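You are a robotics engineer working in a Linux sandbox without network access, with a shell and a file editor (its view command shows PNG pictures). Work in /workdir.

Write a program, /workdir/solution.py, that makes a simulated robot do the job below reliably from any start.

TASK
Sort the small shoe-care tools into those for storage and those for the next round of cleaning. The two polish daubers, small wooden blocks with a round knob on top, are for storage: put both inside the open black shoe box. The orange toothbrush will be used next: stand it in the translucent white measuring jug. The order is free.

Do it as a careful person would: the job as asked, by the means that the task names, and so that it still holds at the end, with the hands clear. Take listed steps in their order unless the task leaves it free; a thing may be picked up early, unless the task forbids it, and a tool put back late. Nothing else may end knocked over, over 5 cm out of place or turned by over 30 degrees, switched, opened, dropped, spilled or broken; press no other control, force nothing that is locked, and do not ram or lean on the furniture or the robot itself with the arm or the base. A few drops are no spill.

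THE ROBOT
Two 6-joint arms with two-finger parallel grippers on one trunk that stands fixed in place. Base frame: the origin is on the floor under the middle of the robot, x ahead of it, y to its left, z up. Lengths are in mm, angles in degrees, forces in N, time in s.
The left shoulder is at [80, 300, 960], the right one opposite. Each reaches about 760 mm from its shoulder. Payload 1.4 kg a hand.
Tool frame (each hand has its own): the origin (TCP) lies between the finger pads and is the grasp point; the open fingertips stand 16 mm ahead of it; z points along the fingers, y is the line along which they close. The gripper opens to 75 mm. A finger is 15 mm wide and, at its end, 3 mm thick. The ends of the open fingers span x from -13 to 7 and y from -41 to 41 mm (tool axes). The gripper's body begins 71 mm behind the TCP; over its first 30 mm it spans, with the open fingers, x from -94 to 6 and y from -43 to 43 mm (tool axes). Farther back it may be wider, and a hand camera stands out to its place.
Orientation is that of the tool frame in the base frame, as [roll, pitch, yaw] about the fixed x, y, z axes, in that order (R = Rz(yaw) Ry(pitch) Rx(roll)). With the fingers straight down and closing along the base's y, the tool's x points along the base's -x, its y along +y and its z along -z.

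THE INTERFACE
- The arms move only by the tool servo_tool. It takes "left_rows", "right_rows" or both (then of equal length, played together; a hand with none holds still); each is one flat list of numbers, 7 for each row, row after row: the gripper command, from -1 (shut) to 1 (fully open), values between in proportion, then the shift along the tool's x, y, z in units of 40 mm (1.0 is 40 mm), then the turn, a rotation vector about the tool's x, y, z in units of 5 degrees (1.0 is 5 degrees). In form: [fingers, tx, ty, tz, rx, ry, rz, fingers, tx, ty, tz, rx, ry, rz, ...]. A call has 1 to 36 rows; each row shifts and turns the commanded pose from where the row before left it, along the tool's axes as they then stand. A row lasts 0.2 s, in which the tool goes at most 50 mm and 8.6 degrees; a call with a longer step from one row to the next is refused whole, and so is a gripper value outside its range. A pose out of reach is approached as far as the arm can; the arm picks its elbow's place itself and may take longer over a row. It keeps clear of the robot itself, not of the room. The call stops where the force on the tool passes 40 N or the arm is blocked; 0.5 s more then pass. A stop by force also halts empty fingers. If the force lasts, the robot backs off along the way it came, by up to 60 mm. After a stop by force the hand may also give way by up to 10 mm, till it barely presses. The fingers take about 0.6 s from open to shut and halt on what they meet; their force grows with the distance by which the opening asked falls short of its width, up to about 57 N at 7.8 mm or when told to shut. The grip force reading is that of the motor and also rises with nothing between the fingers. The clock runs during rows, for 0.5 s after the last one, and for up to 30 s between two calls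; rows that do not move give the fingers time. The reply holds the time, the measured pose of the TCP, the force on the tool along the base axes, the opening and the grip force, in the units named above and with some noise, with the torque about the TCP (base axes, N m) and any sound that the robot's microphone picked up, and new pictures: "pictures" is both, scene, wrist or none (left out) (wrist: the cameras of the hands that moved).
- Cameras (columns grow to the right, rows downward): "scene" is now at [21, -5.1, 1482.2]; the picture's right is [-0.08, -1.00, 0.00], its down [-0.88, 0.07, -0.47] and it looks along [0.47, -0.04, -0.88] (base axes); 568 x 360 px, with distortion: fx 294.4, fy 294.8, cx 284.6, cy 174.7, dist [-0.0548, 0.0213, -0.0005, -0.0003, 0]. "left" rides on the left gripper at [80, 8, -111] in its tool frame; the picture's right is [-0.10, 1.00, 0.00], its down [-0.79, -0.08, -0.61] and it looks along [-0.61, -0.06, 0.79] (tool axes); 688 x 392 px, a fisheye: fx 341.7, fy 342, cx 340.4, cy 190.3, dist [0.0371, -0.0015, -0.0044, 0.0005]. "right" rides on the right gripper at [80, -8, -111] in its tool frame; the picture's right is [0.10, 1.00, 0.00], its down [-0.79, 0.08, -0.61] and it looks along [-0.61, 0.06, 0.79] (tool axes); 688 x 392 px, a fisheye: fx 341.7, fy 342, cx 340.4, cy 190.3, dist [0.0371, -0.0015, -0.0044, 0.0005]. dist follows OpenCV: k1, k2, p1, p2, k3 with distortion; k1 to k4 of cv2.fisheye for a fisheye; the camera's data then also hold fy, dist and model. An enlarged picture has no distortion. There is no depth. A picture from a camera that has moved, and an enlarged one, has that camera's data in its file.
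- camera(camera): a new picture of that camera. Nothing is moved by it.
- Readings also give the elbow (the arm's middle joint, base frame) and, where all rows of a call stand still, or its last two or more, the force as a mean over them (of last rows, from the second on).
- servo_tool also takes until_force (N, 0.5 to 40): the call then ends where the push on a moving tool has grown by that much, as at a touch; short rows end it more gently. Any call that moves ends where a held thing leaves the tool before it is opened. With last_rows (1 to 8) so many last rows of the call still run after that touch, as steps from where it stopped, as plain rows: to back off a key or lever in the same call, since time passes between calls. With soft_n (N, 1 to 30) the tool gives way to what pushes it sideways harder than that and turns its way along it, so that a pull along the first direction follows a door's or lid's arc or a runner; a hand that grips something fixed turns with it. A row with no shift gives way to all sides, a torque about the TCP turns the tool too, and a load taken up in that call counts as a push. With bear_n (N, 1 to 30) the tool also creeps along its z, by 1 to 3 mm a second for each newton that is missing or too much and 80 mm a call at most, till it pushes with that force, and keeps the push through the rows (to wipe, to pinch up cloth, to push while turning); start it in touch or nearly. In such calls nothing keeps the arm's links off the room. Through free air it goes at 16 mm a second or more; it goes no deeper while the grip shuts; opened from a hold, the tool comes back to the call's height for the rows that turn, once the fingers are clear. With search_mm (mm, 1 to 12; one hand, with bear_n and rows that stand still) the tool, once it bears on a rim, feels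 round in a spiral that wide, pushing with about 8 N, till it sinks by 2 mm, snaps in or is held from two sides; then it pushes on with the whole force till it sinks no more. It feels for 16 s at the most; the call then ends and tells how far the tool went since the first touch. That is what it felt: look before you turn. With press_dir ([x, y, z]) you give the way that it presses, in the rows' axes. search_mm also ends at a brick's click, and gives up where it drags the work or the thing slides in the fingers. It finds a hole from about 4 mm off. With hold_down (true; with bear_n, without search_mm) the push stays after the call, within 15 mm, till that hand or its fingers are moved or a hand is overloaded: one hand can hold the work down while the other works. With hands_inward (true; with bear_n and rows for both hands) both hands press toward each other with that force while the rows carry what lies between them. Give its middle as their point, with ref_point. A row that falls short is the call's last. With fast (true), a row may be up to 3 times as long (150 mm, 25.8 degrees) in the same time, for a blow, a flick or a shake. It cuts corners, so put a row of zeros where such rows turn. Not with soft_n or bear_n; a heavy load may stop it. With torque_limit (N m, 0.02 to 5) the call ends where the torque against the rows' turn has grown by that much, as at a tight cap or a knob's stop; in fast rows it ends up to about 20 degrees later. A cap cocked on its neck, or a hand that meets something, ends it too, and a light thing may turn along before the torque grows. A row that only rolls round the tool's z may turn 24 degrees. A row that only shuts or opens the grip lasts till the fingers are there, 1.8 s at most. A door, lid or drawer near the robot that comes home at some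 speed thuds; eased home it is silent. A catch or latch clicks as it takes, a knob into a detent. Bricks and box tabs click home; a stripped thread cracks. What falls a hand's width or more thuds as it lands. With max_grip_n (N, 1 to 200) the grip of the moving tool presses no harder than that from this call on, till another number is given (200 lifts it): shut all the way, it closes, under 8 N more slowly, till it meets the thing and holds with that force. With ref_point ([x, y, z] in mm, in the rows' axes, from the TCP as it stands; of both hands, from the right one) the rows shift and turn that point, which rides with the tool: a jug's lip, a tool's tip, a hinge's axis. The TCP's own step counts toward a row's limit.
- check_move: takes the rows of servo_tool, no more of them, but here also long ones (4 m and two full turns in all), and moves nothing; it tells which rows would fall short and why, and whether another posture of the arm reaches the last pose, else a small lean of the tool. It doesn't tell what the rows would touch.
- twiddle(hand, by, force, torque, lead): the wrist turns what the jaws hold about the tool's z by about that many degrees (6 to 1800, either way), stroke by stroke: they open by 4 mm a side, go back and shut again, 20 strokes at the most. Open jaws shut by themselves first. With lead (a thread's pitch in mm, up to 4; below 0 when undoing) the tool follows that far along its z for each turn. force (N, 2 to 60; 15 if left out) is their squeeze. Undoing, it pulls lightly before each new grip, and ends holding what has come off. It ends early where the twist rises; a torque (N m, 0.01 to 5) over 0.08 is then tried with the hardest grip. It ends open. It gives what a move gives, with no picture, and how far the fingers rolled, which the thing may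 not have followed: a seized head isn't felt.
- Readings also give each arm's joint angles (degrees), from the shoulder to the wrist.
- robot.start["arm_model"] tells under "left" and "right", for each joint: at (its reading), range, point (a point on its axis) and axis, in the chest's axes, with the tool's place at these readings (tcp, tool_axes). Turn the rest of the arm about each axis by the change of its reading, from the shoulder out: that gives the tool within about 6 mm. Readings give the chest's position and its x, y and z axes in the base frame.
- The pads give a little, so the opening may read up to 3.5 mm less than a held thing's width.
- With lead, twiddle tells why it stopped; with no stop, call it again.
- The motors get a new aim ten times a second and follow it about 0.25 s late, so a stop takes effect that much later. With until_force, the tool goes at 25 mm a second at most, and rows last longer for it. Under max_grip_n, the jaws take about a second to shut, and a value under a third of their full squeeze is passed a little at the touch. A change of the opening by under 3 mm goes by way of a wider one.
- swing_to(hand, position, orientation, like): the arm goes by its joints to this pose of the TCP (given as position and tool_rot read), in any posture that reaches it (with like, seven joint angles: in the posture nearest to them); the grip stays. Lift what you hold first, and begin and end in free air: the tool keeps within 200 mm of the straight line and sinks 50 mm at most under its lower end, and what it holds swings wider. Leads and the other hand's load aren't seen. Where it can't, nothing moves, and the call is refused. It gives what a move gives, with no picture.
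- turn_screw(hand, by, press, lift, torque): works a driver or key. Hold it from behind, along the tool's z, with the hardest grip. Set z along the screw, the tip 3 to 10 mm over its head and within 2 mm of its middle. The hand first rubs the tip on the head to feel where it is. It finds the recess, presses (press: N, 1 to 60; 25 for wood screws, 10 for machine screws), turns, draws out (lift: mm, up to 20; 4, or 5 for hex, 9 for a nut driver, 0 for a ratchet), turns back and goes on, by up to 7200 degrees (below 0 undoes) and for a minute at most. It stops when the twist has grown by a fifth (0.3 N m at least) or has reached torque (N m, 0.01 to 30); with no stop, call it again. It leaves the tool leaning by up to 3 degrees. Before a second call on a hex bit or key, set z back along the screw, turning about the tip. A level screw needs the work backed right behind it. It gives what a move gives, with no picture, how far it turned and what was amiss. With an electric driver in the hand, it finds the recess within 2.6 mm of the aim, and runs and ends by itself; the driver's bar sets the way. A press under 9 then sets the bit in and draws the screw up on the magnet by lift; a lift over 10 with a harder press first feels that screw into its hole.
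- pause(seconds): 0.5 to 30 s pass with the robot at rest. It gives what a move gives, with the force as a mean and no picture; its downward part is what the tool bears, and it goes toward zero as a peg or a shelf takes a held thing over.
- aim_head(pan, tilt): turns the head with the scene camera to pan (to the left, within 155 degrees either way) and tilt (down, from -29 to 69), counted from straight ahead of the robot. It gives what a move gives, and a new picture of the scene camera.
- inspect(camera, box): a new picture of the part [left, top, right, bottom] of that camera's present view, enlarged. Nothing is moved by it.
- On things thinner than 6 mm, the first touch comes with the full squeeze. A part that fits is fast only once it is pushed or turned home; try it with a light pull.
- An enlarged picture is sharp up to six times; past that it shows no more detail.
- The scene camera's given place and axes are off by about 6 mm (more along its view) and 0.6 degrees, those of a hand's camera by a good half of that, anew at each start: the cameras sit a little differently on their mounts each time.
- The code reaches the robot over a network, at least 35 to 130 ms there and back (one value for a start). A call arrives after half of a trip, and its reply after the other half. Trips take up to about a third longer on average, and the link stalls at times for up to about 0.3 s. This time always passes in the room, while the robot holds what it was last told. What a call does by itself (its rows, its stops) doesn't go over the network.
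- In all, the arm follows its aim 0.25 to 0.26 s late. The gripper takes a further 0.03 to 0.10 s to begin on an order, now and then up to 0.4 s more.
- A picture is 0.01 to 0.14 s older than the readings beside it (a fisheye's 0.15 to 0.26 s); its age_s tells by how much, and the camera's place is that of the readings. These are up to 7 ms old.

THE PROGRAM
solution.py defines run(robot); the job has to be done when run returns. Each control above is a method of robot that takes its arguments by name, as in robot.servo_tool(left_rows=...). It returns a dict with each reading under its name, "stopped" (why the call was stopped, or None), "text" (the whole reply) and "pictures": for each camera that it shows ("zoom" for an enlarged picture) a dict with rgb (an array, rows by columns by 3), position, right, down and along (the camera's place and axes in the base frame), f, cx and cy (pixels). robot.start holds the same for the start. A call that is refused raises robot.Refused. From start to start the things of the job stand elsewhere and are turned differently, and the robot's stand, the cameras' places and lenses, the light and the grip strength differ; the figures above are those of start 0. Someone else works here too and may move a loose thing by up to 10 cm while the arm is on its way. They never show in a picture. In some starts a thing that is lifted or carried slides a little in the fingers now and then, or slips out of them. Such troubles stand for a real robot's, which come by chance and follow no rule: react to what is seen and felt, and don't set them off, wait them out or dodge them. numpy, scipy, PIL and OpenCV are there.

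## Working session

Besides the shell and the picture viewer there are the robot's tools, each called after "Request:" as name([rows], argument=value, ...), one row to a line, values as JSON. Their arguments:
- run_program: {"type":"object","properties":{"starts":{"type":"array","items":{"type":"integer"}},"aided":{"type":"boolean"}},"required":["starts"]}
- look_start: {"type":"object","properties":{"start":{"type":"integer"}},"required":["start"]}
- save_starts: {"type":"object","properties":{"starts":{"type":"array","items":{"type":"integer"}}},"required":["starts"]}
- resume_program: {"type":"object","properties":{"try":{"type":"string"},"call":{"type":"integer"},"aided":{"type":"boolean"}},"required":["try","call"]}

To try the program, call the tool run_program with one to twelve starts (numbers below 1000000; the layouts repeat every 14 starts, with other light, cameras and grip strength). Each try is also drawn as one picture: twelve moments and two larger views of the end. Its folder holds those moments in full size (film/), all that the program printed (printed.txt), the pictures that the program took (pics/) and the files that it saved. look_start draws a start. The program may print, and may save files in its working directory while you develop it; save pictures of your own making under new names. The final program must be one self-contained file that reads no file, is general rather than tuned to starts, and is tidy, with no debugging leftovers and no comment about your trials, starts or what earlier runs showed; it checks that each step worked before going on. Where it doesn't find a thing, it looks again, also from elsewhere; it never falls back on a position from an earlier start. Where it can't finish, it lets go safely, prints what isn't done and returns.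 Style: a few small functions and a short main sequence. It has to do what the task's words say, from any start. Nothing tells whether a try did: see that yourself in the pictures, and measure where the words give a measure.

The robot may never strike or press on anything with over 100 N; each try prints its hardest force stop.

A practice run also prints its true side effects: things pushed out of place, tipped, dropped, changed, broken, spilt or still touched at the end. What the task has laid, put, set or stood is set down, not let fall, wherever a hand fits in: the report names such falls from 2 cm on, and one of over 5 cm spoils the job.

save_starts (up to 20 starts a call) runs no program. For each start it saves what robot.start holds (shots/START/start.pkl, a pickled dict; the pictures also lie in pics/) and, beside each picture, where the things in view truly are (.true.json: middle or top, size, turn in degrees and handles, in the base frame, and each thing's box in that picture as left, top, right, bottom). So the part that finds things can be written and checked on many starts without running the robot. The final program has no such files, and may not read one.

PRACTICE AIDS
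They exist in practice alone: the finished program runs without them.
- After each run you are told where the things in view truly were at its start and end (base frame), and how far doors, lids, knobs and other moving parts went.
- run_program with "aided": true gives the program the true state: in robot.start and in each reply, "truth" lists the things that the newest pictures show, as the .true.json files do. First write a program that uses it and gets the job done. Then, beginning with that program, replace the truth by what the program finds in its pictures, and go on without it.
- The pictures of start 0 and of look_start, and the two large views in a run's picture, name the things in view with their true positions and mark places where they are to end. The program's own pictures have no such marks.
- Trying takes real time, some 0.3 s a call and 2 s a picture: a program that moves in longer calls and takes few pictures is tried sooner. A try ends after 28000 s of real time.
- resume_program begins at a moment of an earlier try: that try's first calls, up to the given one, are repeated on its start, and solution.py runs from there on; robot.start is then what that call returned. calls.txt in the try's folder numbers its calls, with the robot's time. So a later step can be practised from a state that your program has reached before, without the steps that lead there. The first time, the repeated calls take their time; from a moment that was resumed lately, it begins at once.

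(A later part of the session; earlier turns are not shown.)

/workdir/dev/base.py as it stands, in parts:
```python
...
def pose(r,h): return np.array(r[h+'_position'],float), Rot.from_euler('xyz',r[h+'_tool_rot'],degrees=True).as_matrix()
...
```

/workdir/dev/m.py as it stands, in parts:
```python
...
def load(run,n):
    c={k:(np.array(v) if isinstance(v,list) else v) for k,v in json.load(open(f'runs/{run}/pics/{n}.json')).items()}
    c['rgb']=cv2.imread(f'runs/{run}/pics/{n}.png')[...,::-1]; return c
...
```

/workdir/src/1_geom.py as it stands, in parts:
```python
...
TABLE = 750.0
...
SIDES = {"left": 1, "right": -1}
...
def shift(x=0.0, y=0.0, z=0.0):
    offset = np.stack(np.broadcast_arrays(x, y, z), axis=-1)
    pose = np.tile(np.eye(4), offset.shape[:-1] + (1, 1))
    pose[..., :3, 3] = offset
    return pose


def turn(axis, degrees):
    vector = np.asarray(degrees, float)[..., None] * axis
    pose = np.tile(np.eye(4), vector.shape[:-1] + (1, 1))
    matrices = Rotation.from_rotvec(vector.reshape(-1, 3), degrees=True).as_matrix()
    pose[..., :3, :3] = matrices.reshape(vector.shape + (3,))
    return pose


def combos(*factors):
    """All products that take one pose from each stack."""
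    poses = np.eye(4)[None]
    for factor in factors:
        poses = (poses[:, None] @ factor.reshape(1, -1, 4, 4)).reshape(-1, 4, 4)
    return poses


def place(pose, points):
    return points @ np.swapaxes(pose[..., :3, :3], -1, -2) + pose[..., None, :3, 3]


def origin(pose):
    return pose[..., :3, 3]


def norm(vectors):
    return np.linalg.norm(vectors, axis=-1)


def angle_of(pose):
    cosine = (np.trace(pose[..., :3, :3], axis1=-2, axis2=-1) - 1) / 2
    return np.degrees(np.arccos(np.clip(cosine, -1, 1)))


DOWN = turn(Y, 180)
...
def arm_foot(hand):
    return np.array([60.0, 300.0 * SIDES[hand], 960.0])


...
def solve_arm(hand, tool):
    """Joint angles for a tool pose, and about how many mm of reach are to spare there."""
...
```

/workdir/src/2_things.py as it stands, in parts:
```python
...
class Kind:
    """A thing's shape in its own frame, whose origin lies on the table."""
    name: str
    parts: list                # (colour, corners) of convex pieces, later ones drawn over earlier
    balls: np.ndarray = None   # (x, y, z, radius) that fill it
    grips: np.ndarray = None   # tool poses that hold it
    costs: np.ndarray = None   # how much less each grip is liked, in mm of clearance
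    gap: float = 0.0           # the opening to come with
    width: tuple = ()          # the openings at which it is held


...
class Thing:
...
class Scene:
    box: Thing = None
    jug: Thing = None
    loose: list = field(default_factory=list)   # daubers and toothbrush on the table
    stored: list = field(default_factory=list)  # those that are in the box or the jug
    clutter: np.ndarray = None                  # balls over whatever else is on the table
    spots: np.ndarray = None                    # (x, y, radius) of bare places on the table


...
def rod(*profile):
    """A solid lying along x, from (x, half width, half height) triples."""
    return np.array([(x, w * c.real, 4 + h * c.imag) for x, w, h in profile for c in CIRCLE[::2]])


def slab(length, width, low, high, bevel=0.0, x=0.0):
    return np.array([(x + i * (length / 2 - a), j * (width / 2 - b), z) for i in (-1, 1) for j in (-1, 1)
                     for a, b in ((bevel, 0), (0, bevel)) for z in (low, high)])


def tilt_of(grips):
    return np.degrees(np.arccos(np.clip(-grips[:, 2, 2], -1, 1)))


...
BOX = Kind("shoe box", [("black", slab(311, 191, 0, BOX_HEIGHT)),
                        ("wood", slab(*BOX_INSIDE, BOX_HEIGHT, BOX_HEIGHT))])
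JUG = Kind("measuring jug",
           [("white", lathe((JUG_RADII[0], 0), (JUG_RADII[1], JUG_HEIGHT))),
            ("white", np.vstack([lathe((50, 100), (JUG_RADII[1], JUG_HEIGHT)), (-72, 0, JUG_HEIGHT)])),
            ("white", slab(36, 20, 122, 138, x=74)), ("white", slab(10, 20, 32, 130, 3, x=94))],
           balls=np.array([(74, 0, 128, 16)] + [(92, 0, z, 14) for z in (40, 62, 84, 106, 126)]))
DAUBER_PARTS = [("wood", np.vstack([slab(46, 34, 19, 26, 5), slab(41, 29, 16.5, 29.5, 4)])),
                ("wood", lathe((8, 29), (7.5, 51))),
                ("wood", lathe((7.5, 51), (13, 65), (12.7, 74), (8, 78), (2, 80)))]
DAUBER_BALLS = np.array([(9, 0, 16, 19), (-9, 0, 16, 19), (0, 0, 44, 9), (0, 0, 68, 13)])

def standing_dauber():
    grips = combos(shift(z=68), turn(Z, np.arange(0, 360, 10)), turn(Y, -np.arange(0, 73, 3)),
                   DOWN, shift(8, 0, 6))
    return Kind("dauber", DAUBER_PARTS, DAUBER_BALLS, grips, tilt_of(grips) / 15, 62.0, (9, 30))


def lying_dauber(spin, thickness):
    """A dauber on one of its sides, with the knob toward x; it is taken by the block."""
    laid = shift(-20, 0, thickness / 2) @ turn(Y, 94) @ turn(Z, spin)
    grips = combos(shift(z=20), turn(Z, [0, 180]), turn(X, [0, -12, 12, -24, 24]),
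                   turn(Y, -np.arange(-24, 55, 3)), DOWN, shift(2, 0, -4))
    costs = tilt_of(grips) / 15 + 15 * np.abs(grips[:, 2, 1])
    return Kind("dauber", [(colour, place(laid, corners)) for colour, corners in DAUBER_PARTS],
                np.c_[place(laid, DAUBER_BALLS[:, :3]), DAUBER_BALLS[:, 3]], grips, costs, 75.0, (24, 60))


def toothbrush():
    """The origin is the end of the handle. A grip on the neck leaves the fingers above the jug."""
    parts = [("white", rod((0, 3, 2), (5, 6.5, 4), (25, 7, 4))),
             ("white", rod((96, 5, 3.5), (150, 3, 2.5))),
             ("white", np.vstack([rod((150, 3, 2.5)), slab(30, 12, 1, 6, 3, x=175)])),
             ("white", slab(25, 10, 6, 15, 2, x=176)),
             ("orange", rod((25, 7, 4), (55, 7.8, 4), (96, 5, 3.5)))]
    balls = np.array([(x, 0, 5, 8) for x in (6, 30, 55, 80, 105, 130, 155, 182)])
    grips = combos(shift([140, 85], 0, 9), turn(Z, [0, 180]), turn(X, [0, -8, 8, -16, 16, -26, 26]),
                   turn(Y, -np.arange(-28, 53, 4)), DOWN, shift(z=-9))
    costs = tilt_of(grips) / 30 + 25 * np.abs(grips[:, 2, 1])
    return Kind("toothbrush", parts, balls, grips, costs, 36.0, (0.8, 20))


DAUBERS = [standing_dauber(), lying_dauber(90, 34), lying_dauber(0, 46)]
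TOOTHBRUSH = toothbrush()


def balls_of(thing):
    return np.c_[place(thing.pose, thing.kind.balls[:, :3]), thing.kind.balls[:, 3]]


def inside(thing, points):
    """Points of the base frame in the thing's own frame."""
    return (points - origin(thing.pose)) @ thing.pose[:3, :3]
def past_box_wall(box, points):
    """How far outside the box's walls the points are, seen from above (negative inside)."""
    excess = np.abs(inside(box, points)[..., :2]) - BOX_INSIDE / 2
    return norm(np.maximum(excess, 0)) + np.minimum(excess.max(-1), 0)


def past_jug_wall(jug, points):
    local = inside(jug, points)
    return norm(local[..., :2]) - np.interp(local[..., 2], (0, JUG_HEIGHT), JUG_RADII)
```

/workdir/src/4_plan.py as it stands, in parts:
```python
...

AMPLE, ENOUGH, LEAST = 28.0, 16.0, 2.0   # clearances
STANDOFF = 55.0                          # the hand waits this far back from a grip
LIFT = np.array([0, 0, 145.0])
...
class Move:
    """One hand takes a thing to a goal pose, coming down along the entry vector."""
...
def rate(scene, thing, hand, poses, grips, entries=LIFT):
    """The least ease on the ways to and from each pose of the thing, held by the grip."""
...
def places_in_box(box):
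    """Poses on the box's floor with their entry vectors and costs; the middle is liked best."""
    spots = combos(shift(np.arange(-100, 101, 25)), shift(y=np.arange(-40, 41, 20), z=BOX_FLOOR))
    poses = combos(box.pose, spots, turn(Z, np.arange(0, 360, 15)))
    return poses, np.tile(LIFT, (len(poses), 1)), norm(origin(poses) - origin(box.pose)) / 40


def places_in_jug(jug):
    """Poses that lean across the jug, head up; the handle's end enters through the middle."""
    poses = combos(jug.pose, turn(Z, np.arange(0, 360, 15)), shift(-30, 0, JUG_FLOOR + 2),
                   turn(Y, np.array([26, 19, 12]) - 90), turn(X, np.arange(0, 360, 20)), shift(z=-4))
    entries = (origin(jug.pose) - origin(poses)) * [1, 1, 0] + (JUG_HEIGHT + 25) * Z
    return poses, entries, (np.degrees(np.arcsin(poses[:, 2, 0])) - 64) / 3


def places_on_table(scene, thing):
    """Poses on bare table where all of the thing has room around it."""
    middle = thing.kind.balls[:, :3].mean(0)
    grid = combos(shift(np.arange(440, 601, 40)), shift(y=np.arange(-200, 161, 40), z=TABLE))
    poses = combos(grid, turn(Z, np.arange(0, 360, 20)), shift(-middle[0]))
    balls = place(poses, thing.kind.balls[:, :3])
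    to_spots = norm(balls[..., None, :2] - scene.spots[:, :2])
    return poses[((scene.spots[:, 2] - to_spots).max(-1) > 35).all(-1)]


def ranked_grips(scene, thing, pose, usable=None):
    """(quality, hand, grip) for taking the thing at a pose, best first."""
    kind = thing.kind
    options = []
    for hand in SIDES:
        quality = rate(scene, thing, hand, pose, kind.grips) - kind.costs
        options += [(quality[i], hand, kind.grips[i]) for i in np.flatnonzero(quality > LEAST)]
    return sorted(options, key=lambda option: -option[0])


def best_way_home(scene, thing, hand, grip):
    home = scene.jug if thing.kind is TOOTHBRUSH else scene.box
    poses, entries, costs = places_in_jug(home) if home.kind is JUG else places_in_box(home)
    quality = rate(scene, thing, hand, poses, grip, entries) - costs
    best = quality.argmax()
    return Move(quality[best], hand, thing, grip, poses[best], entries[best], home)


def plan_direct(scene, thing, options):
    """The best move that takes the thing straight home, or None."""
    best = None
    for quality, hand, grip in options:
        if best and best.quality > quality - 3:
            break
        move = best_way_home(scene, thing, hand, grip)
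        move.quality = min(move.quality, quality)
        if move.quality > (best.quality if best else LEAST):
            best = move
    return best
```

```bash
cd /workdir; python3 - <<'E'
import re
p='src/2_things.py'; s=open(p).read()
s=s.replace("""    gap: float = 0.0           # the opening to come with
""","""    homing: np.ndarray = None  # the grips with which it may fit into the box or the jug
    handy: np.ndarray = None   # a few grips with which it does so easily
    gap: float = 0.0           # the opening to come with
""")
a=s.index('def standing_dauber'); b=s.index('DAUBERS = [')
s=s[:a]+'''def standing_dauber():
    """It is taken by the knob, from any side."""
    def grips_at(sides, tilts):
        return combos(shift(z=68), turn(Z, sides), turn(Y, -tilts), DOWN, shift(8, 0, 6))

    grips = grips_at(np.arange(0, 360, 6), np.arange(0, 73, 3))
    return Kind("dauber", DAUBER_PARTS, DAUBER_BALLS, grips, tilt_of(grips) / 15, np.ones(len(grips), bool),
                grips_at(np.arange(0, 360, 45), np.array([21])), 50.0, (9, 30))


def lying_dauber(spin, thickness):
    """It lies on one of its sides with the knob toward x, and is taken by the block."""
    def grips_at(rolls, tilts):
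        return combos(shift(z=20), turn(Z, [0, 180]), turn(X, rolls), turn(Y, -tilts), DOWN, shift(2, 0, -4))

    laid = shift(-20, 0, thickness / 2) @ turn(Y, 94) @ turn(Z, spin)
    grips = grips_at([0, -12, 12, -24, 24], np.arange(-24, 55, 3))
    return Kind("dauber", [(colour, place(laid, corners)) for colour, corners in DAUBER_PARTS],
                np.c_[place(laid, DAUBER_BALLS[:, :3]), DAUBER_BALLS[:, 3]], grips,
                tilt_of(grips) / 15 + 15 * np.abs(grips[:, 2, 1]), np.ones(len(grips), bool),
                grips_at([0], np.array([6, 18])), 75.0, (24, 60))


def toothbrush():
    """The origin is the end of the handle. Held by the neck, with the fingers slanting toward the
    handle, it reaches the jug's floor while the hand stays above the rim."""
    def grips_at(along, sides, rolls, tilts):
        return combos(shift(along, 0, 9), turn(Z, sides), turn(X, rolls), turn(Y, -tilts), DOWN, shift(z=-9))

    parts = [("white", rod((0, 3, 2), (5, 6.5, 4), (25, 7, 4))),
             ("white", rod((96, 5, 3.5), (150, 3, 2.5))),
             ("white", np.vstack([rod((150, 3, 2.5)), slab(30, 12, 1, 6, 3, x=175)])),
             ("white", slab(25, 10, 6, 15, 2, x=176)),
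             ("orange", rod((25, 7, 4), (55, 7.8, 4), (96, 5, 3.5)))]
    balls = np.array([(x, 0, 5, 8) for x in (6, 30, 55, 80, 105, 130, 155, 182)])
    grips = grips_at([85, 140], [0, 180], [0, -8, 8, -16, 16, -26, 26], np.arange(-28, 53, 4))
    on_neck = grips[:, 0, 3] > 110
    return Kind("toothbrush", parts, balls, grips, tilt_of(grips) / 30 + 25 * np.abs(grips[:, 2, 1]) + on_neck,
                on_neck & (grips[:, 0, 2] < -.15), grips_at(140, 0, 0, np.array([-24])), 36.0, (0.8, 20))


'''+s[b:]
open(p,'w').write(s)
p='src/4_plan.py'; s=open(p).read()
s=s[:s.index('def ranked_grips')]+'''def ranked_grips(scene, thing):
    """(quality, hand, grip's number) for taking the thing where it is, best first."""
    options = []
    for hand in SIDES:
        quality = rate(scene, thing, hand, thing.pose, thing.kind.grips) - thing.kind.costs
        options += [(quality[i], hand, i) for i in np.flatnonzero(quality > LEAST)]
    return sorted(options, key=lambda option: -option[0])


def home_of(scene, thing):
    return scene.jug if thing.kind is TOOTHBRUSH else scene.box


def best_way_home(scene, thing, hand, grip):
    home = home_of(scene, thing)
    poses, entries, costs = places_in_jug(home) if home.kind is JUG else places_in_box(home)
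    quality = rate(scene, thing, hand, poses, grip, entries) - costs
    best = quality.argmax()
    return Move(quality[best], hand, thing, grip, poses[best], entries[best], home)


def plan_direct(scene, thing, options):
    """The best move that takes the thing straight home, or None."""
    best = None
    for quality, hand, i in [option for option in options if thing.kind.homing[option[2]]][:30]:
        if best and best.quality > quality - 3:
            break
        move = best_way_home(scene, thing, hand, thing.kind.grips[i])
        move.quality = min(move.quality, quality)
        if move.quality > (best.quality if best else LEAST):
            best = move
    return best


def plan_detour(scene, thing, options):
    """The best move to a place on the table from which a handy grip takes the thing home, or None."""
    poses = places_on_table(scene, thing)
    if not len(poses):
        return None
    finisher = min(SIDES, key=lambda hand: norm(origin(home_of(scene, thing).pose) - arm_foot(hand)))
    onward = np.max([rate(scene, thing, finisher, poses, grip) for grip in thing.kind.handy], 0)
    keep = np.argsort(-onward)[:250]
    poses, onward = poses[keep], onward[keep]
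    effort = norm(origin(poses) - origin(thing.pose)) / 150 + angle_of(np.linalg.inv(thing.pose) @ poses) / 90
    best = None
    for quality, hand, i in options[:24]:
        if best and best.quality > quality - 3:
            break
        grip = thing.kind.grips[i]
        total = np.minimum(np.minimum(onward, rate(scene, thing, hand, poses, grip)), quality + 8) - effort
        if min(total.max(), quality) > (best.quality if best else LEAST):
            best = Move(min(total.max(), quality), hand, thing, grip, poses[total.argmax()], LIFT)
    return best


def plan_move(scene, thing):
    """Straight home if that leaves enough room, else by way of a better place on the table."""
    options = ranked_grips(scene, thing)
    direct = plan_direct(scene, thing, options)
    if direct and direct.quality >= ENOUGH:
        return direct
    detour = plan_detour(scene, thing, options)
    if detour and (not direct or detour.quality > direct.quality + 3):
        return detour
    return direct


'''
s=s.replace("AMPLE, ENOUGH, LEAST = 28.0, 16.0, 2.0 ","AMPLE, ENOUGH, LEAST = 28.0, 14.0, -6.0")
open(p,'w').write(s)
E
cat > dev/stub.py <<'E'
np.set_printoptions(precision=1,suppress=True,linewidth=190)
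def from_truth(truth):
    sc=Scene(); cl=[]; things=[]; edge=450
    for t in truth:
        n=t['name'];x,y=t['centre'][:2]
        if 'yaw' not in t:
            if 'scrubber handle' in n: cl+=[(x,y,785,30),(x+40,y-20,780,40),(x+90,y-45,775,35)]; edge=x-761+448
            continue
        P=shift(x,y,TABLE)@turn(Z,t['yaw'])
        if 'dauber' in n: things.append(Thing(DAUBERS[0],P))
        if n=='toothbrush': things.append(Thing(TOOTHBRUSH,P@shift(-95)))
        if n=='shoe box': sc.box=Thing(BOX,P)
        if n=='measuring jug': sc.jug=Thing(JUG,P@shift(-14))
        if n=='wooden shoe brush': cl+=[(*origin(P@shift(d,0,15)),27) for d in (-50,0,50)]
        if n=='toothbrush' and t['centre'][2]>790: things.pop(); 
    for t in things:
        (sc.stored if past_box_wall(sc.box,origin(t.pose))<0 else sc.loose).append(t)
    sc.clutter=np.array(cl).reshape(-1,4)
    g=np.array([(x,y,x-edge) for x in range(400,700,20) for y in range(-300,300,20)],float)
    g[:,2]=np.minimum(np.minimum(g[:,2],past_box_wall(sc.box,g)),past_jug_wall(sc.jug,g)-10)
    sc.spots=g
    return sc
def desc(hand,T):
    z=T[:3,2]
    return f"{hand} p{np.round(origin(T))} tilt {np.degrees(np.arccos(-z[2])):.0f} az {np.degrees(np.arctan2(z[1],z[0])):.0f} yz {np.degrees(np.arcsin(T[2,1])):.0f} sp {solve_arm(hand,T)[1]:.0f}"
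def dmove(m):
    return f'{m.thing.kind.name} Q {m.quality:.0f} {"home" if m.home else "DETOUR"} '+desc(m.hand,m.thing.pose@m.grip)+' -> '+desc('',m.goal@m.grip,) if 0 else f'{m.thing.kind.name} Q {m.quality:.0f} {"home" if m.home else "DETOUR"} '+desc(m.hand,m.thing.pose@m.grip)+' -> '+desc(m.hand,m.goal@m.grip)[len(m.hand):]
E
cat > dev/tp.py <<'E'
import sys,json,time
exec(''.join(open(f'src/{n}').read() for n in ('1_geom.py','2_things.py','4_plan.py'))+open('dev/stub.py').read())
for s in map(int,sys.argv[1:]):
    sc=from_truth(json.load(open(f'shots/{s}/pics/000_scene.true.json'))['things'])
    for k in range(7):
        if not sc.loose: break
        th=min(sc.loose,key=lambda t:(t.kind is TOOTHBRUSH,t.pose[0,3]))
        t0=time.time(); m=plan_move(sc,th)
        print(s,f't{time.time()-t0:.1f}',dmove(m) if m else 'NONE '+th.kind.name,flush=True)
        sc.loose.remove(th)
        if m: (sc.stored if m.home else sc.loose).append(Thing(th.kind,m.goal))
E
python3 dev/tp.py $(seq 0 13)
```

```text
0 t0.6 dauber Q 25 home left p[458.   1. 810.] tilt 12 az -17 yz 0 sp 36 ->  p[564. 211. 813.] tilt 12 az 32 yz 0 sp 20
0 t0.1 dauber Q 15 home left p[687.  21. 808.] tilt 60 az 9 yz 0 sp 8 ->  p[623. 148. 811.] tilt 60 az -58 yz 0 sp 88
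0 t0.6 NONE toothbrush
1 t0.4 dauber Q 27 home left p[479. 119. 812.] tilt 0 az -117 yz 0 sp 71 ->  p[526. 354. 815.] tilt 0 az -106 yz 0 sp 26
1 t0.2 dauber Q 26 home left p[623. 120. 809.] tilt 33 az 13 yz 0 sp 20 ->  p[535. 417. 812.] tilt 33 az 65 yz 0 sp 95
1 t0.4 toothbrush Q 15 home right p[477. -26. 765.] tilt 44 az 6 yz 0 sp 157 ->  p[ 561. -226.  892.] tilt 20 az 74 yz -0 sp 34
2 t0.4 dauber Q 27 home left p[502.  75. 810.] tilt 15 az -104 yz 0 sp 35 ->  p[559. 237. 813.] tilt 15 az -25 yz 0 sp 42
2 t0.7 dauber Q 20 DETOUR right p[706.  -9. 808.] tilt 60 az 16 yz 0 sp 12 ->  p[521.   0. 808.] tilt 60 az 6 yz 0 sp 147
2 t1.1 dauber Q 23 home left p[516.   2. 809.] tilt 27 az -24 yz 0 sp 53 ->  p[573. 308. 812.] tilt 27 az -4 yz 0 sp 84
2 t0.6 toothbrush Q 15 home right p[537. -81. 765.] tilt 44 az -18 yz 0 sp 108 ->  p[ 544. -271.  892.] tilt 20 az 66 yz -0 sp 27
3 t1.3 dauber Q 18 home left p[558. 114. 808.] tilt 39 az 43 yz 0 sp 45 ->  p[612. 262. 811.] tilt 39 az -19 yz 0 sp 90
3 t1.3 dauber Q 24 DETOUR left p[665. 122. 808.] tilt 57 az 31 yz 0 sp 25 ->  p[521.  80. 808.] tilt 57 az 26 yz 0 sp 99
3 t0.4 dauber Q 27 home left p[514.  80. 810.] tilt 15 az 2 yz 0 sp 40 ->  p[513. 257. 813.] tilt 15 az 71 yz 0 sp 75
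3 t0.8 toothbrush Q 4 DETOUR right p[600. -19. 766.] tilt 37 az 12 yz 8 sp 36 ->  p[473.  11. 766.] tilt 37 az -49 yz 8 sp 25
3 t0.3 toothbrush Q 15 home right p[504. -42. 768.] tilt 12 az 120 yz 0 sp 13 ->  p[ 509. -250.  890.] tilt 52 az -9 yz 0 sp 129
4 t0.4 dauber Q 28 home left p[477.  83. 812.] tilt 0 az -144 yz 0 sp 16 ->  p[472. 317. 815.] tilt 0 az 86 yz 0 sp 91
4 t0.2 dauber Q 21 home left p[633. 169. 809.] tilt 27 az -22 yz 0 sp 11 ->  p[477. 396. 812.] tilt 27 az 77 yz 0 sp 125
4 t0.5 toothbrush Q 25 home right p[427.  -7. 767.] tilt 24 az -27 yz 0 sp 39 ->  p[ 460. -253.  896.] tilt 47 az 28 yz 0 sp 119
5 t0.3 dauber Q 26 home left p[529.  20. 809.] tilt 24 az -0 yz 0 sp 31 ->  p[513. 234. 812.] tilt 24 az -0 yz 0 sp 125
5 t0.3 dauber Q 8 home left p[697.  72. 808.] tilt 66 az 22 yz 0 sp 13 ->  p[698. 256. 811.] tilt 66 az 24 yz 0 sp 77
5 t0.5 NONE toothbrush
6 t0.8 dauber Q 25 home left p[446.  31. 812.] tilt 3 az -105 yz 0 sp 45 ->  p[519. 203. 815.] tilt 3 az -4 yz 0 sp 26
6 t0.5 dauber Q 15 DETOUR right p[651.  27. 808.] tilt 57 az 63 yz 0 sp 9 ->  p[481.   0. 808.] tilt 57 az 22 yz 0 sp 147
6 t0.4 dauber Q 24 home left p[479.   6. 810.] tilt 12 az -80 yz 0 sp 21 ->  p[521. 278. 813.] tilt 12 az -1 yz 0 sp 70
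6 t0.7 NONE toothbrush
7 t0.8 dauber Q -4 DETOUR right p[622. -49. 808.] tilt 36 az 36 yz 0 sp 20 ->  p[559.  37. 808.] tilt 36 az 70 yz 0 sp 14
7 t0.9 dauber Q -3 DETOUR right p[560.  39. 808.] tilt 48 az 82 yz 0 sp 27 ->  p[560.  39. 808.] tilt 48 az 82 yz 0 sp 27
7 t0.9 dauber Q -3 DETOUR right p[560.  39. 808.] tilt 48 az 82 yz 0 sp 27 ->  p[560.  39. 808.] tilt 48 az 82 yz 0 sp 27
7 t0.9 dauber Q -3 DETOUR right p[560.  39. 808.] tilt 48 az 82 yz 0 sp 27 ->  p[560.  39. 808.] tilt 48 az 82 yz 0 sp 27
7 t0.9 dauber Q -3 DETOUR right p[560.  39. 808.] tilt 48 az 82 yz 0 sp 27 ->  p[560.  39. 808.] tilt 48 az 82 yz 0 sp 27
7 t0.9 dauber Q -3 DETOUR right p[560.  39. 808.] tilt 48 az 82 yz 0 sp 27 ->  p[560.  39. 808.] tilt 48 az 82 yz 0 sp 27
7 t0.9 dauber Q -3 DETOUR right p[560.  39. 808.] tilt 48 az 82 yz 0 sp 27 ->  p[560.  39. 808.] tilt 48 az 82 yz 0 sp 27
8 t0.6 dauber Q 25 DETOUR right p[643. -37. 808.] tilt 45 az 36 yz 0 sp 30 ->  p[519.  -1. 808.] tilt 45 az 60 yz 0 sp 108
8 t0.4 dauber Q 27 home left p[515.   0. 810.] tilt 21 az -0 yz 0 sp 21 ->  p[507. 261. 813.] tilt 21 az -1 yz 0 sp 122
8 t0.3 dauber Q 19 home left p[664.  31. 808.] tilt 51 az 1 yz 0 sp 19 ->  p[510. 161. 811.] tilt 51 az -82 yz 0 sp 97
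8 t0.5 toothbrush Q 25 DETOUR right p[ 502. -107.  768.] tilt 4 az 26 yz 0 sp 24 ->  p[ 564. -207.  768.] tilt 4 az 120 yz 0 sp 29
8 t0.3 toothbrush Q 25 home right p[ 535. -156.  767.] tilt 24 az -60 yz 0 sp 53 ->  p[ 512. -348.  896.] tilt 47 az -13 yz 0 sp 144
9 t0.3 dauber Q 26 home left p[568.  -8. 809.] tilt 33 az -37 yz 0 sp 30 ->  p[541. 265. 812.] tilt 33 az -67 yz 0 sp 84
9 t1.1 dauber Q 25 DETOUR left p[645.   7. 808.] tilt 48 az -24 yz 0 sp 29 ->  p[439. -39. 808.] tilt 48 az -46 yz 0 sp 161
9 t0.7 dauber Q 28 DETOUR right p[446. -45. 812.] tilt 0 az 140 yz 0 sp 42 ->  p[446. -45. 812.] tilt 0 az 140 yz 0 sp 42
9 t0.8 dauber Q 28 DETOUR right p[446. -45. 812.] tilt 0 az 140 yz 0 sp 42 ->  p[446. -45. 812.] tilt 0 az 140 yz 0 sp 42
9 t0.8 dauber Q 28 DETOUR right p[446. -45. 812.] tilt 0 az 140 yz 0 sp 42 ->  p[446. -45. 812.] tilt 0 az 140 yz 0 sp 42
9 t0.8 dauber Q 28 DETOUR right p[446. -45. 812.] tilt 0 az 140 yz 0 sp 42 ->  p[446. -45. 812.] tilt 0 az 140 yz 0 sp 42
9 t0.8 dauber Q 28 DETOUR right p[446. -45. 812.] tilt 0 az 140 yz 0 sp 42 ->  p[446. -45. 812.] tilt 0 az 140 yz 0 sp 42
10 t0.6 dauber Q 19 home left p[579. 126. 808.] tilt 57 az 48 yz 0 sp 43 ->  p[580. 441. 811.] tilt 57 az 72 yz 0 sp 85
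10 t0.3 dauber Q 10 home left p[702. 138. 808.] tilt 60 az 31 yz 0 sp 6 ->  p[560. 239. 811.] tilt 60 az -78 yz 0 sp 67
10 t0.5 toothbrush Q 8 DETOUR left p[545.  41. 765.] tilt 44 az -1 yz 0 sp 107 ->  p[ 518. -146.  765.] tilt 44 az -80 yz 0 sp 7
10 t0.2 toothbrush Q 25 home right p[ 529. -210.  767.] tilt 24 az 100 yz 0 sp 41 ->  p[630. -80. 896.] tilt 47 az 3 yz 0 sp 44
11 t0.2 dauber Q 24 home left p[563.  12. 808.] tilt 36 az 7 yz 0 sp 35 ->  p[576. 310. 811.] tilt 36 az 79 yz 0 sp 27
11 t0.7 dauber Q 25 DETOUR right p[648. -25. 808.] tilt 48 az 5 yz 0 sp 25 ->  p[519.  -0. 808.] tilt 48 az 24 yz 0 sp 133
11 t0.3 dauber Q 27 home left p[515.   0. 810.] tilt 21 az 0 yz 0 sp 21 ->  p[524. 254. 813.] tilt 21 az -23 yz 0 sp 102
11 t0.7 toothbrush Q 15 home right p[ 578. -113.  765.] tilt 44 az 14 yz 0 sp 120 ->  p[ 571. -363.  892.] tilt 20 az -78 yz -0 sp 26
12 t1.4 dauber Q 19 home left p[614.  49. 809.] tilt 33 az -13 yz 0 sp 15 ->  p[590. 306. 812.] tilt 33 az 4 yz 0 sp 93
12 t0.9 dauber Q 24 DETOUR left p[686.  73. 808.] tilt 60 az 10 yz 0 sp 33 ->  p[521.  40. 808.] tilt 60 az 2 yz 0 sp 136
12 t2.3 dauber Q 20 home left p[517.  43. 809.] tilt 27 az -52 yz 0 sp 68 ->  p[590. 232. 812.] tilt 27 az -11 yz 0 sp 63
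12 t0.1 toothbrush Q 15 home right p[660. -53. 765.] tilt 44 az 7 yz 0 sp 18 ->  p[ 541. -307.  892.] tilt 20 az -74 yz -0 sp 52
13 t0.4 dauber Q 27 home left p[507.   2. 810.] tilt 18 az -53 yz 0 sp 21 ->  p[503. 269. 813.] tilt 18 az -89 yz 0 sp 80
13 t0.1 dauber Q 23 home left p[647.  49. 808.] tilt 45 az -11 yz 0 sp 31 ->  p[602. 264. 811.] tilt 45 az 13 yz 0 sp 123
13 t0.8 toothbrush Q 15 home right p[ 459. -155.  765.] tilt 44 az 0 yz 0 sp 116 ->  p[ 474. -410.  892.] tilt 20 az -84 yz -0 sp 50
```

```bash
cd /workdir; python3 - <<'E'
p='src/2_things.py'; s=open(p).read()
a=s.index('    grips: np.ndarray = None'); b=s.index('    gap: float')
s=s[:a]+'''    grips: np.ndarray = None   # tool poses that hold it
    costs: np.ndarray = None   # how much less each grip is liked, in mm of clearance
    homing: np.ndarray = None  # the grips with which it may fit into the box or the jug
    sides: int = 1             # each grip works from so many sides, evenly spread around it
'''+s[b:]
a=s.index('def standing_dauber'); b=s.index('DAUBERS = [')
s=s[:a]+'''def standing_dauber():
    """It is taken by the knob, from any side."""
    grips = combos(shift(z=68), turn(Y, -np.arange(0, 73, 3)), DOWN, shift(8, 0, 6))
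    return Kind("dauber", DAUBER_PARTS, DAUBER_BALLS, grips, tilt_of(grips) / 15,
                np.ones(len(grips), bool), sides=60, gap=50.0, width=(9, 30))


def lying_dauber(spin, thickness):
    """It lies on one of its sides with the knob toward x, and is taken by the block."""
    laid = shift(-20, 0, thickness / 2) @ turn(Y, 94) @ turn(Z, spin)
    grips = combos(shift(z=20), turn(X, [0, -12, 12, -24, 24]), turn(Y, -np.arange(-24, 55, 6)),
                   DOWN, shift(2, 0, -4))
    return Kind("dauber", [(colour, place(laid, corners)) for colour, corners in DAUBER_PARTS],
                np.c_[place(laid, DAUBER_BALLS[:, :3]), DAUBER_BALLS[:, 3]], grips,
                tilt_of(grips) / 15 + 15 * np.abs(grips[:, 2, 1]), np.ones(len(grips), bool),
                sides=2, gap=75.0, width=(24, 60))


def toothbrush():
    """The origin is the end of the handle. Held by the neck, with the fingers slanting toward the
    handle, it reaches the jug's floor while the hand stays above the rim."""
    parts = [("white", rod((0, 3, 2), (5, 6.5, 4), (25, 7, 4))),
             ("white", rod((96, 5, 3.5), (150, 3, 2.5))),
             ("white", np.vstack([rod((150, 3, 2.5)), slab(30, 12, 1, 6, 3, x=175)])),
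             ("white", slab(25, 10, 6, 15, 2, x=176)),
             ("orange", rod((25, 7, 4), (55, 7.8, 4), (96, 5, 3.5)))]
    balls = np.array([(x, 0, 5, 8) for x in (6, 30, 55, 80, 105, 130, 155, 182)])
    grips = combos(shift([50, 85, 140], 0, 9), turn(Z, [0, 180]), turn(X, [0, -8, 8, -16, 16, -26, 26]),
                   turn(Y, -np.arange(-28, 53, 4)), DOWN, shift(z=-9))
    along, aslant = grips[:, 0, 3], np.abs(grips[:, 2, 1])
    return Kind("toothbrush", parts, balls, grips, tilt_of(grips) / 30 + 25 * aslant + np.abs(along - 85) / 40,
                (along > 110) & (grips[:, 0, 2] < -.15) & (aslant < .2), gap=36.0, width=(0.8, 20))


'''+s[b:]
open(p,'w').write(s)
p='src/4_plan.py'; s=open(p).read()
s=s[:s.index('def places_on_table')]+'''def places_on_table(scene, thing):
    """Poses on bare table where all of the thing has room around it."""
    grid = combos(shift(np.arange(420, 621, 25)), shift(y=np.arange(-225, 151, 25), z=TABLE))
    poses = combos(grid, turn(Z, np.arange(0, 360, 12 if thing.kind is TOOTHBRUSH else 40)),
                   shift(-thing.kind.balls[:, 0].mean()))
    balls = place(poses, thing.kind.balls[:, :3])
    roomy = scene.bare(balls) - thing.kind.balls[:, 3]
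    return poses[(roomy.min(-1) > 12) & (roomy.mean(-1) > 30)]


def from_all_sides(kind, numbers):
    """The grips with these numbers from each of their sides, and the number of each."""
    sides = turn(Z, np.arange(kind.sides) * 360 / kind.sides)
    return combos(sides, kind.grips[numbers]), np.tile(numbers, kind.sides)


def home_of(scene, thing):
    """Where the thing belongs, and the hand that is nearer to there."""
    home = scene.jug if thing.kind is TOOTHBRUSH else scene.box
    return home, min(SIDES, key=lambda hand: norm(origin(home.pose) - arm_foot(hand)))


def way_home(scene, thing, grip):
    """The best place in the box or the jug for the thing, held by this grip."""
    home, hand = home_of(scene, thing)
    poses, entries, costs = places_in_jug(home) if home.kind is JUG else places_in_box(home)
    quality = rate(scene, thing, hand, poses, grip, entries) - costs
    best = quality.argmax()
    return Move(quality[best], hand, thing, grip, poses[best], entries[best], home)


def plan_direct(scene, thing, at_home):
    """The best move that takes the thing straight home; at_home is each grip's quality there."""
    grips, numbers = from_all_sides(thing.kind, np.flatnonzero(thing.kind.homing))
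    taking = rate(scene, thing, home_of(scene, thing)[1], thing.pose, grips) - thing.kind.costs[numbers]
    quality = np.minimum(taking, at_home[numbers])
    best = (quality + .05 * (taking + at_home[numbers])).argmax()
    return replace(way_home(scene, thing, grips[best]), quality=quality[best])


def spread(values, count):
    """The numbers of the best value and of others, spread evenly over those that come near it."""
    order = np.argsort(-values)[:(values > max(values.max() - 10, LEAST)).sum()]
    return order[np.unique(np.linspace(0, len(order) - 1, min(count, len(order))).astype(int))]


def prospects(scene, thing, poses, at_home):
    """How well the thing could be taken home from each pose."""
    kind = thing.kind
    grips, numbers = from_all_sides(kind, spread(at_home, 5))
    chosen = np.arange(0, len(grips), 1 if len(grips) < 20 else 17)
    hand = home_of(scene, thing)[1]
    return np.max([np.full(len(poses), -np.inf)]
                  + [np.minimum(rate(scene, thing, hand, poses, grips[i]) - kind.costs[numbers[i]],
                                at_home[numbers[i]]) for i in chosen], 0)


def plan_detour(scene, thing, poses, worth):
    """The best move to one of the poses on the table, given what each is worth."""
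    keep = spread(worth, 200)
    poses, worth = poses[keep], worth[keep]
    effort = norm(origin(poses) - origin(thing.pose)) / 150 + angle_of(np.linalg.inv(thing.pose) @ poses) / 90
    grips, numbers = from_all_sides(thing.kind, np.arange(len(thing.kind.grips)))
    moves = []
    for hand in SIDES:
        taking = rate(scene, thing, hand, thing.pose, grips) - thing.kind.costs[numbers]
        for i in spread(taking, 24):
            putting = np.minimum(worth, rate(scene, thing, hand, poses, grips[i]) - thing.kind.costs[numbers[i]])
            quality = np.minimum(putting, taking[i]) + .05 * (putting + taking[i] - 2 * AMPLE) - effort
            moves.append(Move(quality.max(), hand, thing, grips[i], poses[quality.argmax()], LIFT))
    return moves


def plan_move(scene, thing):
    """Straight home if that leaves enough room, else by way of a better place on the table."""
    at_home = np.array([way_home(scene, thing, grip).quality if homing else -np.inf
                        for grip, homing in zip(thing.kind.grips, thing.kind.homing)])
    moves = [plan_direct(scene, thing, at_home)]
    poses = places_on_table(scene, thing)
    if moves[0].quality < ENOUGH and len(poses):
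        worth = prospects(scene, thing, poses, at_home)
        if worth.max() > max(moves[0].quality + 4, LEAST):
            moves += plan_detour(scene, thing, poses, worth)
    best = max(moves, key=lambda move: move.quality)
    return best if best.quality > LEAST else None


'''
open(p,'w').write(s)
p='src/2_things.py'; s=open(p).read()
s=s.replace("    spots: np.ndarray = None                    # (x, y, radius) of bare places on the table\n","    bare: object = None                         # points -> how far the bare table reaches around them\n")
open(p,'w').write(s)
p='dev/stub.py'; s=open(p).read()
a=s.index("    g=np.array([(x,y,x-edge)"); b=s.index("    return sc")
s=s[:a]+"    sc.bare=lambda g: np.minimum(np.minimum(g[...,0]-edge,past_box_wall(sc.box,g)),past_jug_wall(sc.jug,g)-10)\n"+s[b:]
open(p,'w').write(s)
E
python3 dev/tp.py $(seq 0 13) | sed 's/ yz -\?0//g'
```

```text
0 t2.0 dauber Q 27 home left p[463.   5. 810.] tilt 15 az -83 sp 41 ->  p[578. 242. 813.] tilt 15 az 11 sp 24
0 t2.3 dauber Q 20 DETOUR right p[687.  21. 808.] tilt 60 az 15 sp 14 ->  p[596.   0. 808.] tilt 60 az 22 sp 106
0 t1.4 dauber Q 22 home left p[592.   0. 808.] tilt 36 az -2 sp 14 ->  p[602. 148. 811.] tilt 36 az -76 sp 15
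0 t2.4 toothbrush Q 15 DETOUR right p[555. -80. 767.] tilt 29 az 61 yz 16 sp 41 ->  p[506. -42. 767.] tilt 29 az -40 yz 16 sp 25
0 t2.0 toothbrush Q 25 home right p[511. -48. 767.] tilt 24 az 108 sp 29 ->  p[ 571. -283.  896.] tilt 47 az 22 sp 137
1 t2.9 dauber Q 27 home left p[478. 119. 811.] tilt 6 az -111 sp 70 ->  p[501. 376. 814.] tilt 6 az -10 sp 60
1 t2.4 dauber Q 26 home left p[623. 120. 809.] tilt 33 az 13 sp 20 ->  p[540. 442. 812.] tilt 33 az 65 sp 88
1 t2.0 toothbrush Q 15 home right p[477. -26. 765.] tilt 48 az 6 sp 160 ->  p[ 561. -226.  893.] tilt 16 az 74 sp 32
2 t1.4 dauber Q 27 home left p[502.  75. 810.] tilt 15 az -104 sp 35 ->  p[559. 237. 813.] tilt 15 az -25 sp 42
2 t2.2 dauber Q 18 DETOUR right p[706.  -9. 808.] tilt 60 az 16 sp 12 ->  p[546. -24. 808.] tilt 60 az 26 sp 143
2 t1.1 dauber Q 23 home left p[542. -22. 809.] tilt 30 az -46 sp 30 ->  p[574. 309. 812.] tilt 30 az -16 sp 93
2 t1.7 toothbrush Q 15 home right p[537. -81. 765.] tilt 48 az -18 sp 119 ->  p[ 538. -269.  893.] tilt 16 az 81 sp 44
3 t1.5 dauber Q 24 home left p[559. 121. 809.] tilt 24 az -77 sp 28 ->  p[539. 258. 812.] tilt 24 az 86 sp 41
3 t1.3 dauber Q 16 home left p[664. 122. 808.] tilt 54 az 31 sp 18 ->  p[640. 261. 811.] tilt 54 az -10 sp 122
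3 t2.9 toothbrush Q 14 DETOUR left p[565. -19. 766.] tilt 36 az 1 sp 26 ->  p[446.  42. 766.] tilt 36 az -60 sp 165
3 t2.1 toothbrush Q 19 home right p[495. -43. 768.] tilt 16 az 120 sp 20 ->  p[ 493. -248.  895.] tilt 55 az -9 sp 114
4 t2.7 dauber Q 28 home left p[477.  83. 812.] tilt 0 az -144 sp 16 ->  p[472. 317. 815.] tilt 0 az 86 sp 91
4 t2.5 dauber Q 21 home left p[633. 169. 809.] tilt 27 az -22 sp 11 ->  p[477. 396. 812.] tilt 27 az 77 sp 125
4 t2.2 toothbrush Q 25 home right p[427.  -7. 767.] tilt 24 az -27 sp 39 ->  p[ 460. -253.  896.] tilt 47 az 28 sp 119
5 t1.4 dauber Q 26 home left p[529.  20. 809.] tilt 24 az -0 sp 31 ->  p[513. 234. 812.] tilt 24 az -0 sp 125
5 t1.9 dauber Q 8 home left p[697.  72. 808.] tilt 66 az 22 sp 13 ->  p[698. 256. 811.] tilt 66 az 24 sp 77
5 t2.1 NONE toothbrush
6 t2.1 dauber Q 27 home left p[447.  30. 810.] tilt 12 az -117 sp 55 ->  p[540. 201. 813.] tilt 12 az 14 sp 42
6 t3.1 dauber Q 13 DETOUR right p[651.  27. 808.] tilt 57 az 63 sp 9 ->  p[596.   0. 808.] tilt 57 az 42 sp 95
6 t1.6 dauber Q 21 home left p[594.  -0. 808.] tilt 45 az 18 sp 13 ->  p[565. 128. 811.] tilt 45 az -88 sp 36
6 t2.7 toothbrush Q 14 DETOUR right p[548. -87. 768.] tilt 18 az 7 yz 8 sp 42 ->  p[464.   8. 768.] tilt 18 az -34 yz 8 sp 49
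6 t2.2 toothbrush Q 19 home right p[495. -43. 768.] tilt 16 az 120 sp 20 ->  p[ 512. -256.  895.] tilt 55 az 48 sp 117
7 t1.0 dauber Q 17 home left p[623. -46. 808.] tilt 45 az -30 sp 12 ->  p[610. 141. 811.] tilt 45 az -81 sp 11
7 t1.4 dauber Q 3 DETOUR right p[684.  46. 808.] tilt 66 az 54 sp 7 ->  p[572.   1. 808.] tilt 66 az 32 sp 128
7 t0.9 dauber Q 23 home left p[566.   0. 809.] tilt 30 az -4 sp 15 ->  p[606. 240. 812.] tilt 30 az 6 sp 59
7 t1.9 toothbrush Q 20 home right p[ 539. -133.  767.] tilt 21 az 86 yz 8 sp 48 ->  p[ 572. -372.  896.] tilt 51 az 34 yz 3 sp 112
8 t2.8 dauber Q 19 home left p[645. -36. 808.] tilt 60 az 6 sp 14 ->  p[510. 160. 811.] tilt 60 az -91 sp 70
8 t2.7 dauber Q 18 home left p[663.  31. 808.] tilt 48 az 1 sp 9 ->  p[533. 360. 811.] tilt 48 az 68 sp 108
8 t2.9 toothbrush Q 17 DETOUR right p[ 501. -107.  768.] tilt 12 az 26 sp 59 ->  p[492. -41. 768.] tilt 12 az -72 sp 28
8 t2.1 toothbrush Q 22 home right p[511. -98. 767.] tilt 24 az 108 sp 38 ->  p[ 512. -348.  896.] tilt 47 az -13 sp 144
9 t2.7 dauber Q 26 home left p[568.  -8. 809.] tilt 33 az -43 sp 28 ->  p[541. 265. 812.] tilt 33 az -73 sp 74
9 t3.9 dauber Q 24 DETOUR left p[645.   7. 808.] tilt 48 az -24 sp 29 ->  p[569.  -0. 808.] tilt 48 az 14 sp 47
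9 t2.6 dauber Q 26 home left p[566.   1. 809.] tilt 30 az -16 sp 21 ->  p[518. 355. 812.] tilt 30 az 98 sp 51
9 t2.1 toothbrush Q 24 home right p[517. -30. 767.] tilt 24 az 89 sp 14 ->  p[ 526. -301.  896.] tilt 47 az -38 sp 141
10 t1.9 dauber Q 21 home left p[578. 124. 808.] tilt 42 az 48 sp 27 ->  p[560. 267. 811.] tilt 42 az -78 sp 52
10 t2.5 dauber Q 8 DETOUR left p[702. 138. 808.] tilt 60 az 31 sp 6 ->  p[571. 101. 808.] tilt 60 az 42 sp 58
10 t1.8 dauber Q 26 home left p[565. 100. 809.] tilt 24 az 0 sp 38 ->  p[535. 340. 812.] tilt 24 az 0 sp 107
10 t1.9 toothbrush Q 21 DETOUR left p[545.  41. 766.] tilt 40 az -1 sp 93 ->  p[494. -61. 766.] tilt 40 az -84 sp 56
10 t1.4 toothbrush Q 25 home right p[ 500. -126.  767.] tilt 24 az 96 sp 63 ->  p[630. -80. 896.] tilt 47 az 3 sp 44
11 t2.0 dauber Q 24 home left p[562.  12. 809.] tilt 30 az 1 sp 21 ->  p[527. 194. 812.] tilt 30 az 73 sp 49
11 t3.2 dauber Q 23 DETOUR right p[648. -26. 808.] tilt 48 az 41 sp 29 ->  p[495.  49. 808.] tilt 48 az 60 sp 115
11 t1.9 dauber Q 28 home left p[501.  55. 812.] tilt 3 az -138 sp 32 ->  p[558. 275. 815.] tilt 3 az -101 sp 31
11 t1.8 toothbrush Q 15 home right p[ 578. -114.  765.] tilt 48 az 14 sp 134 ->  p[ 579. -319.  893.] tilt 16 az 57 sp 13
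12 t1.2 dauber Q 19 home left p[614.  49. 809.] tilt 33 az -13 sp 15 ->  p[590. 306. 812.] tilt 33 az 4 sp 93
12 t2.4 dauber Q 19 DETOUR left p[686.  73. 808.] tilt 60 az 10 sp 33 ->  p[571.  51. 808.] tilt 60 az 42 sp 21
12 t1.2 dauber Q 20 home left p[566.  52. 809.] tilt 27 az -30 sp 35 ->  p[590. 232. 812.] tilt 27 az -14 sp 63
12 t2.0 toothbrush Q 15 home right p[660. -53. 765.] tilt 48 az 7 sp 32 ->  p[ 541. -308.  893.] tilt 16 az -74 sp 49
13 t2.7 dauber Q 27 home left p[507.   2. 810.] tilt 18 az -53 sp 21 ->  p[503. 269. 813.] tilt 18 az -89 sp 80
13 t2.3 dauber Q 24 home left p[646.  49. 808.] tilt 42 az -11 sp 21 ->  p[576. 264. 811.] tilt 42 az 13 sp 136
13 t2.3 toothbrush Q 15 home right p[ 458. -155.  765.] tilt 48 az 0 sp 107 ->  p[ 474. -410.  893.] tilt 16 az -84 sp 46
```

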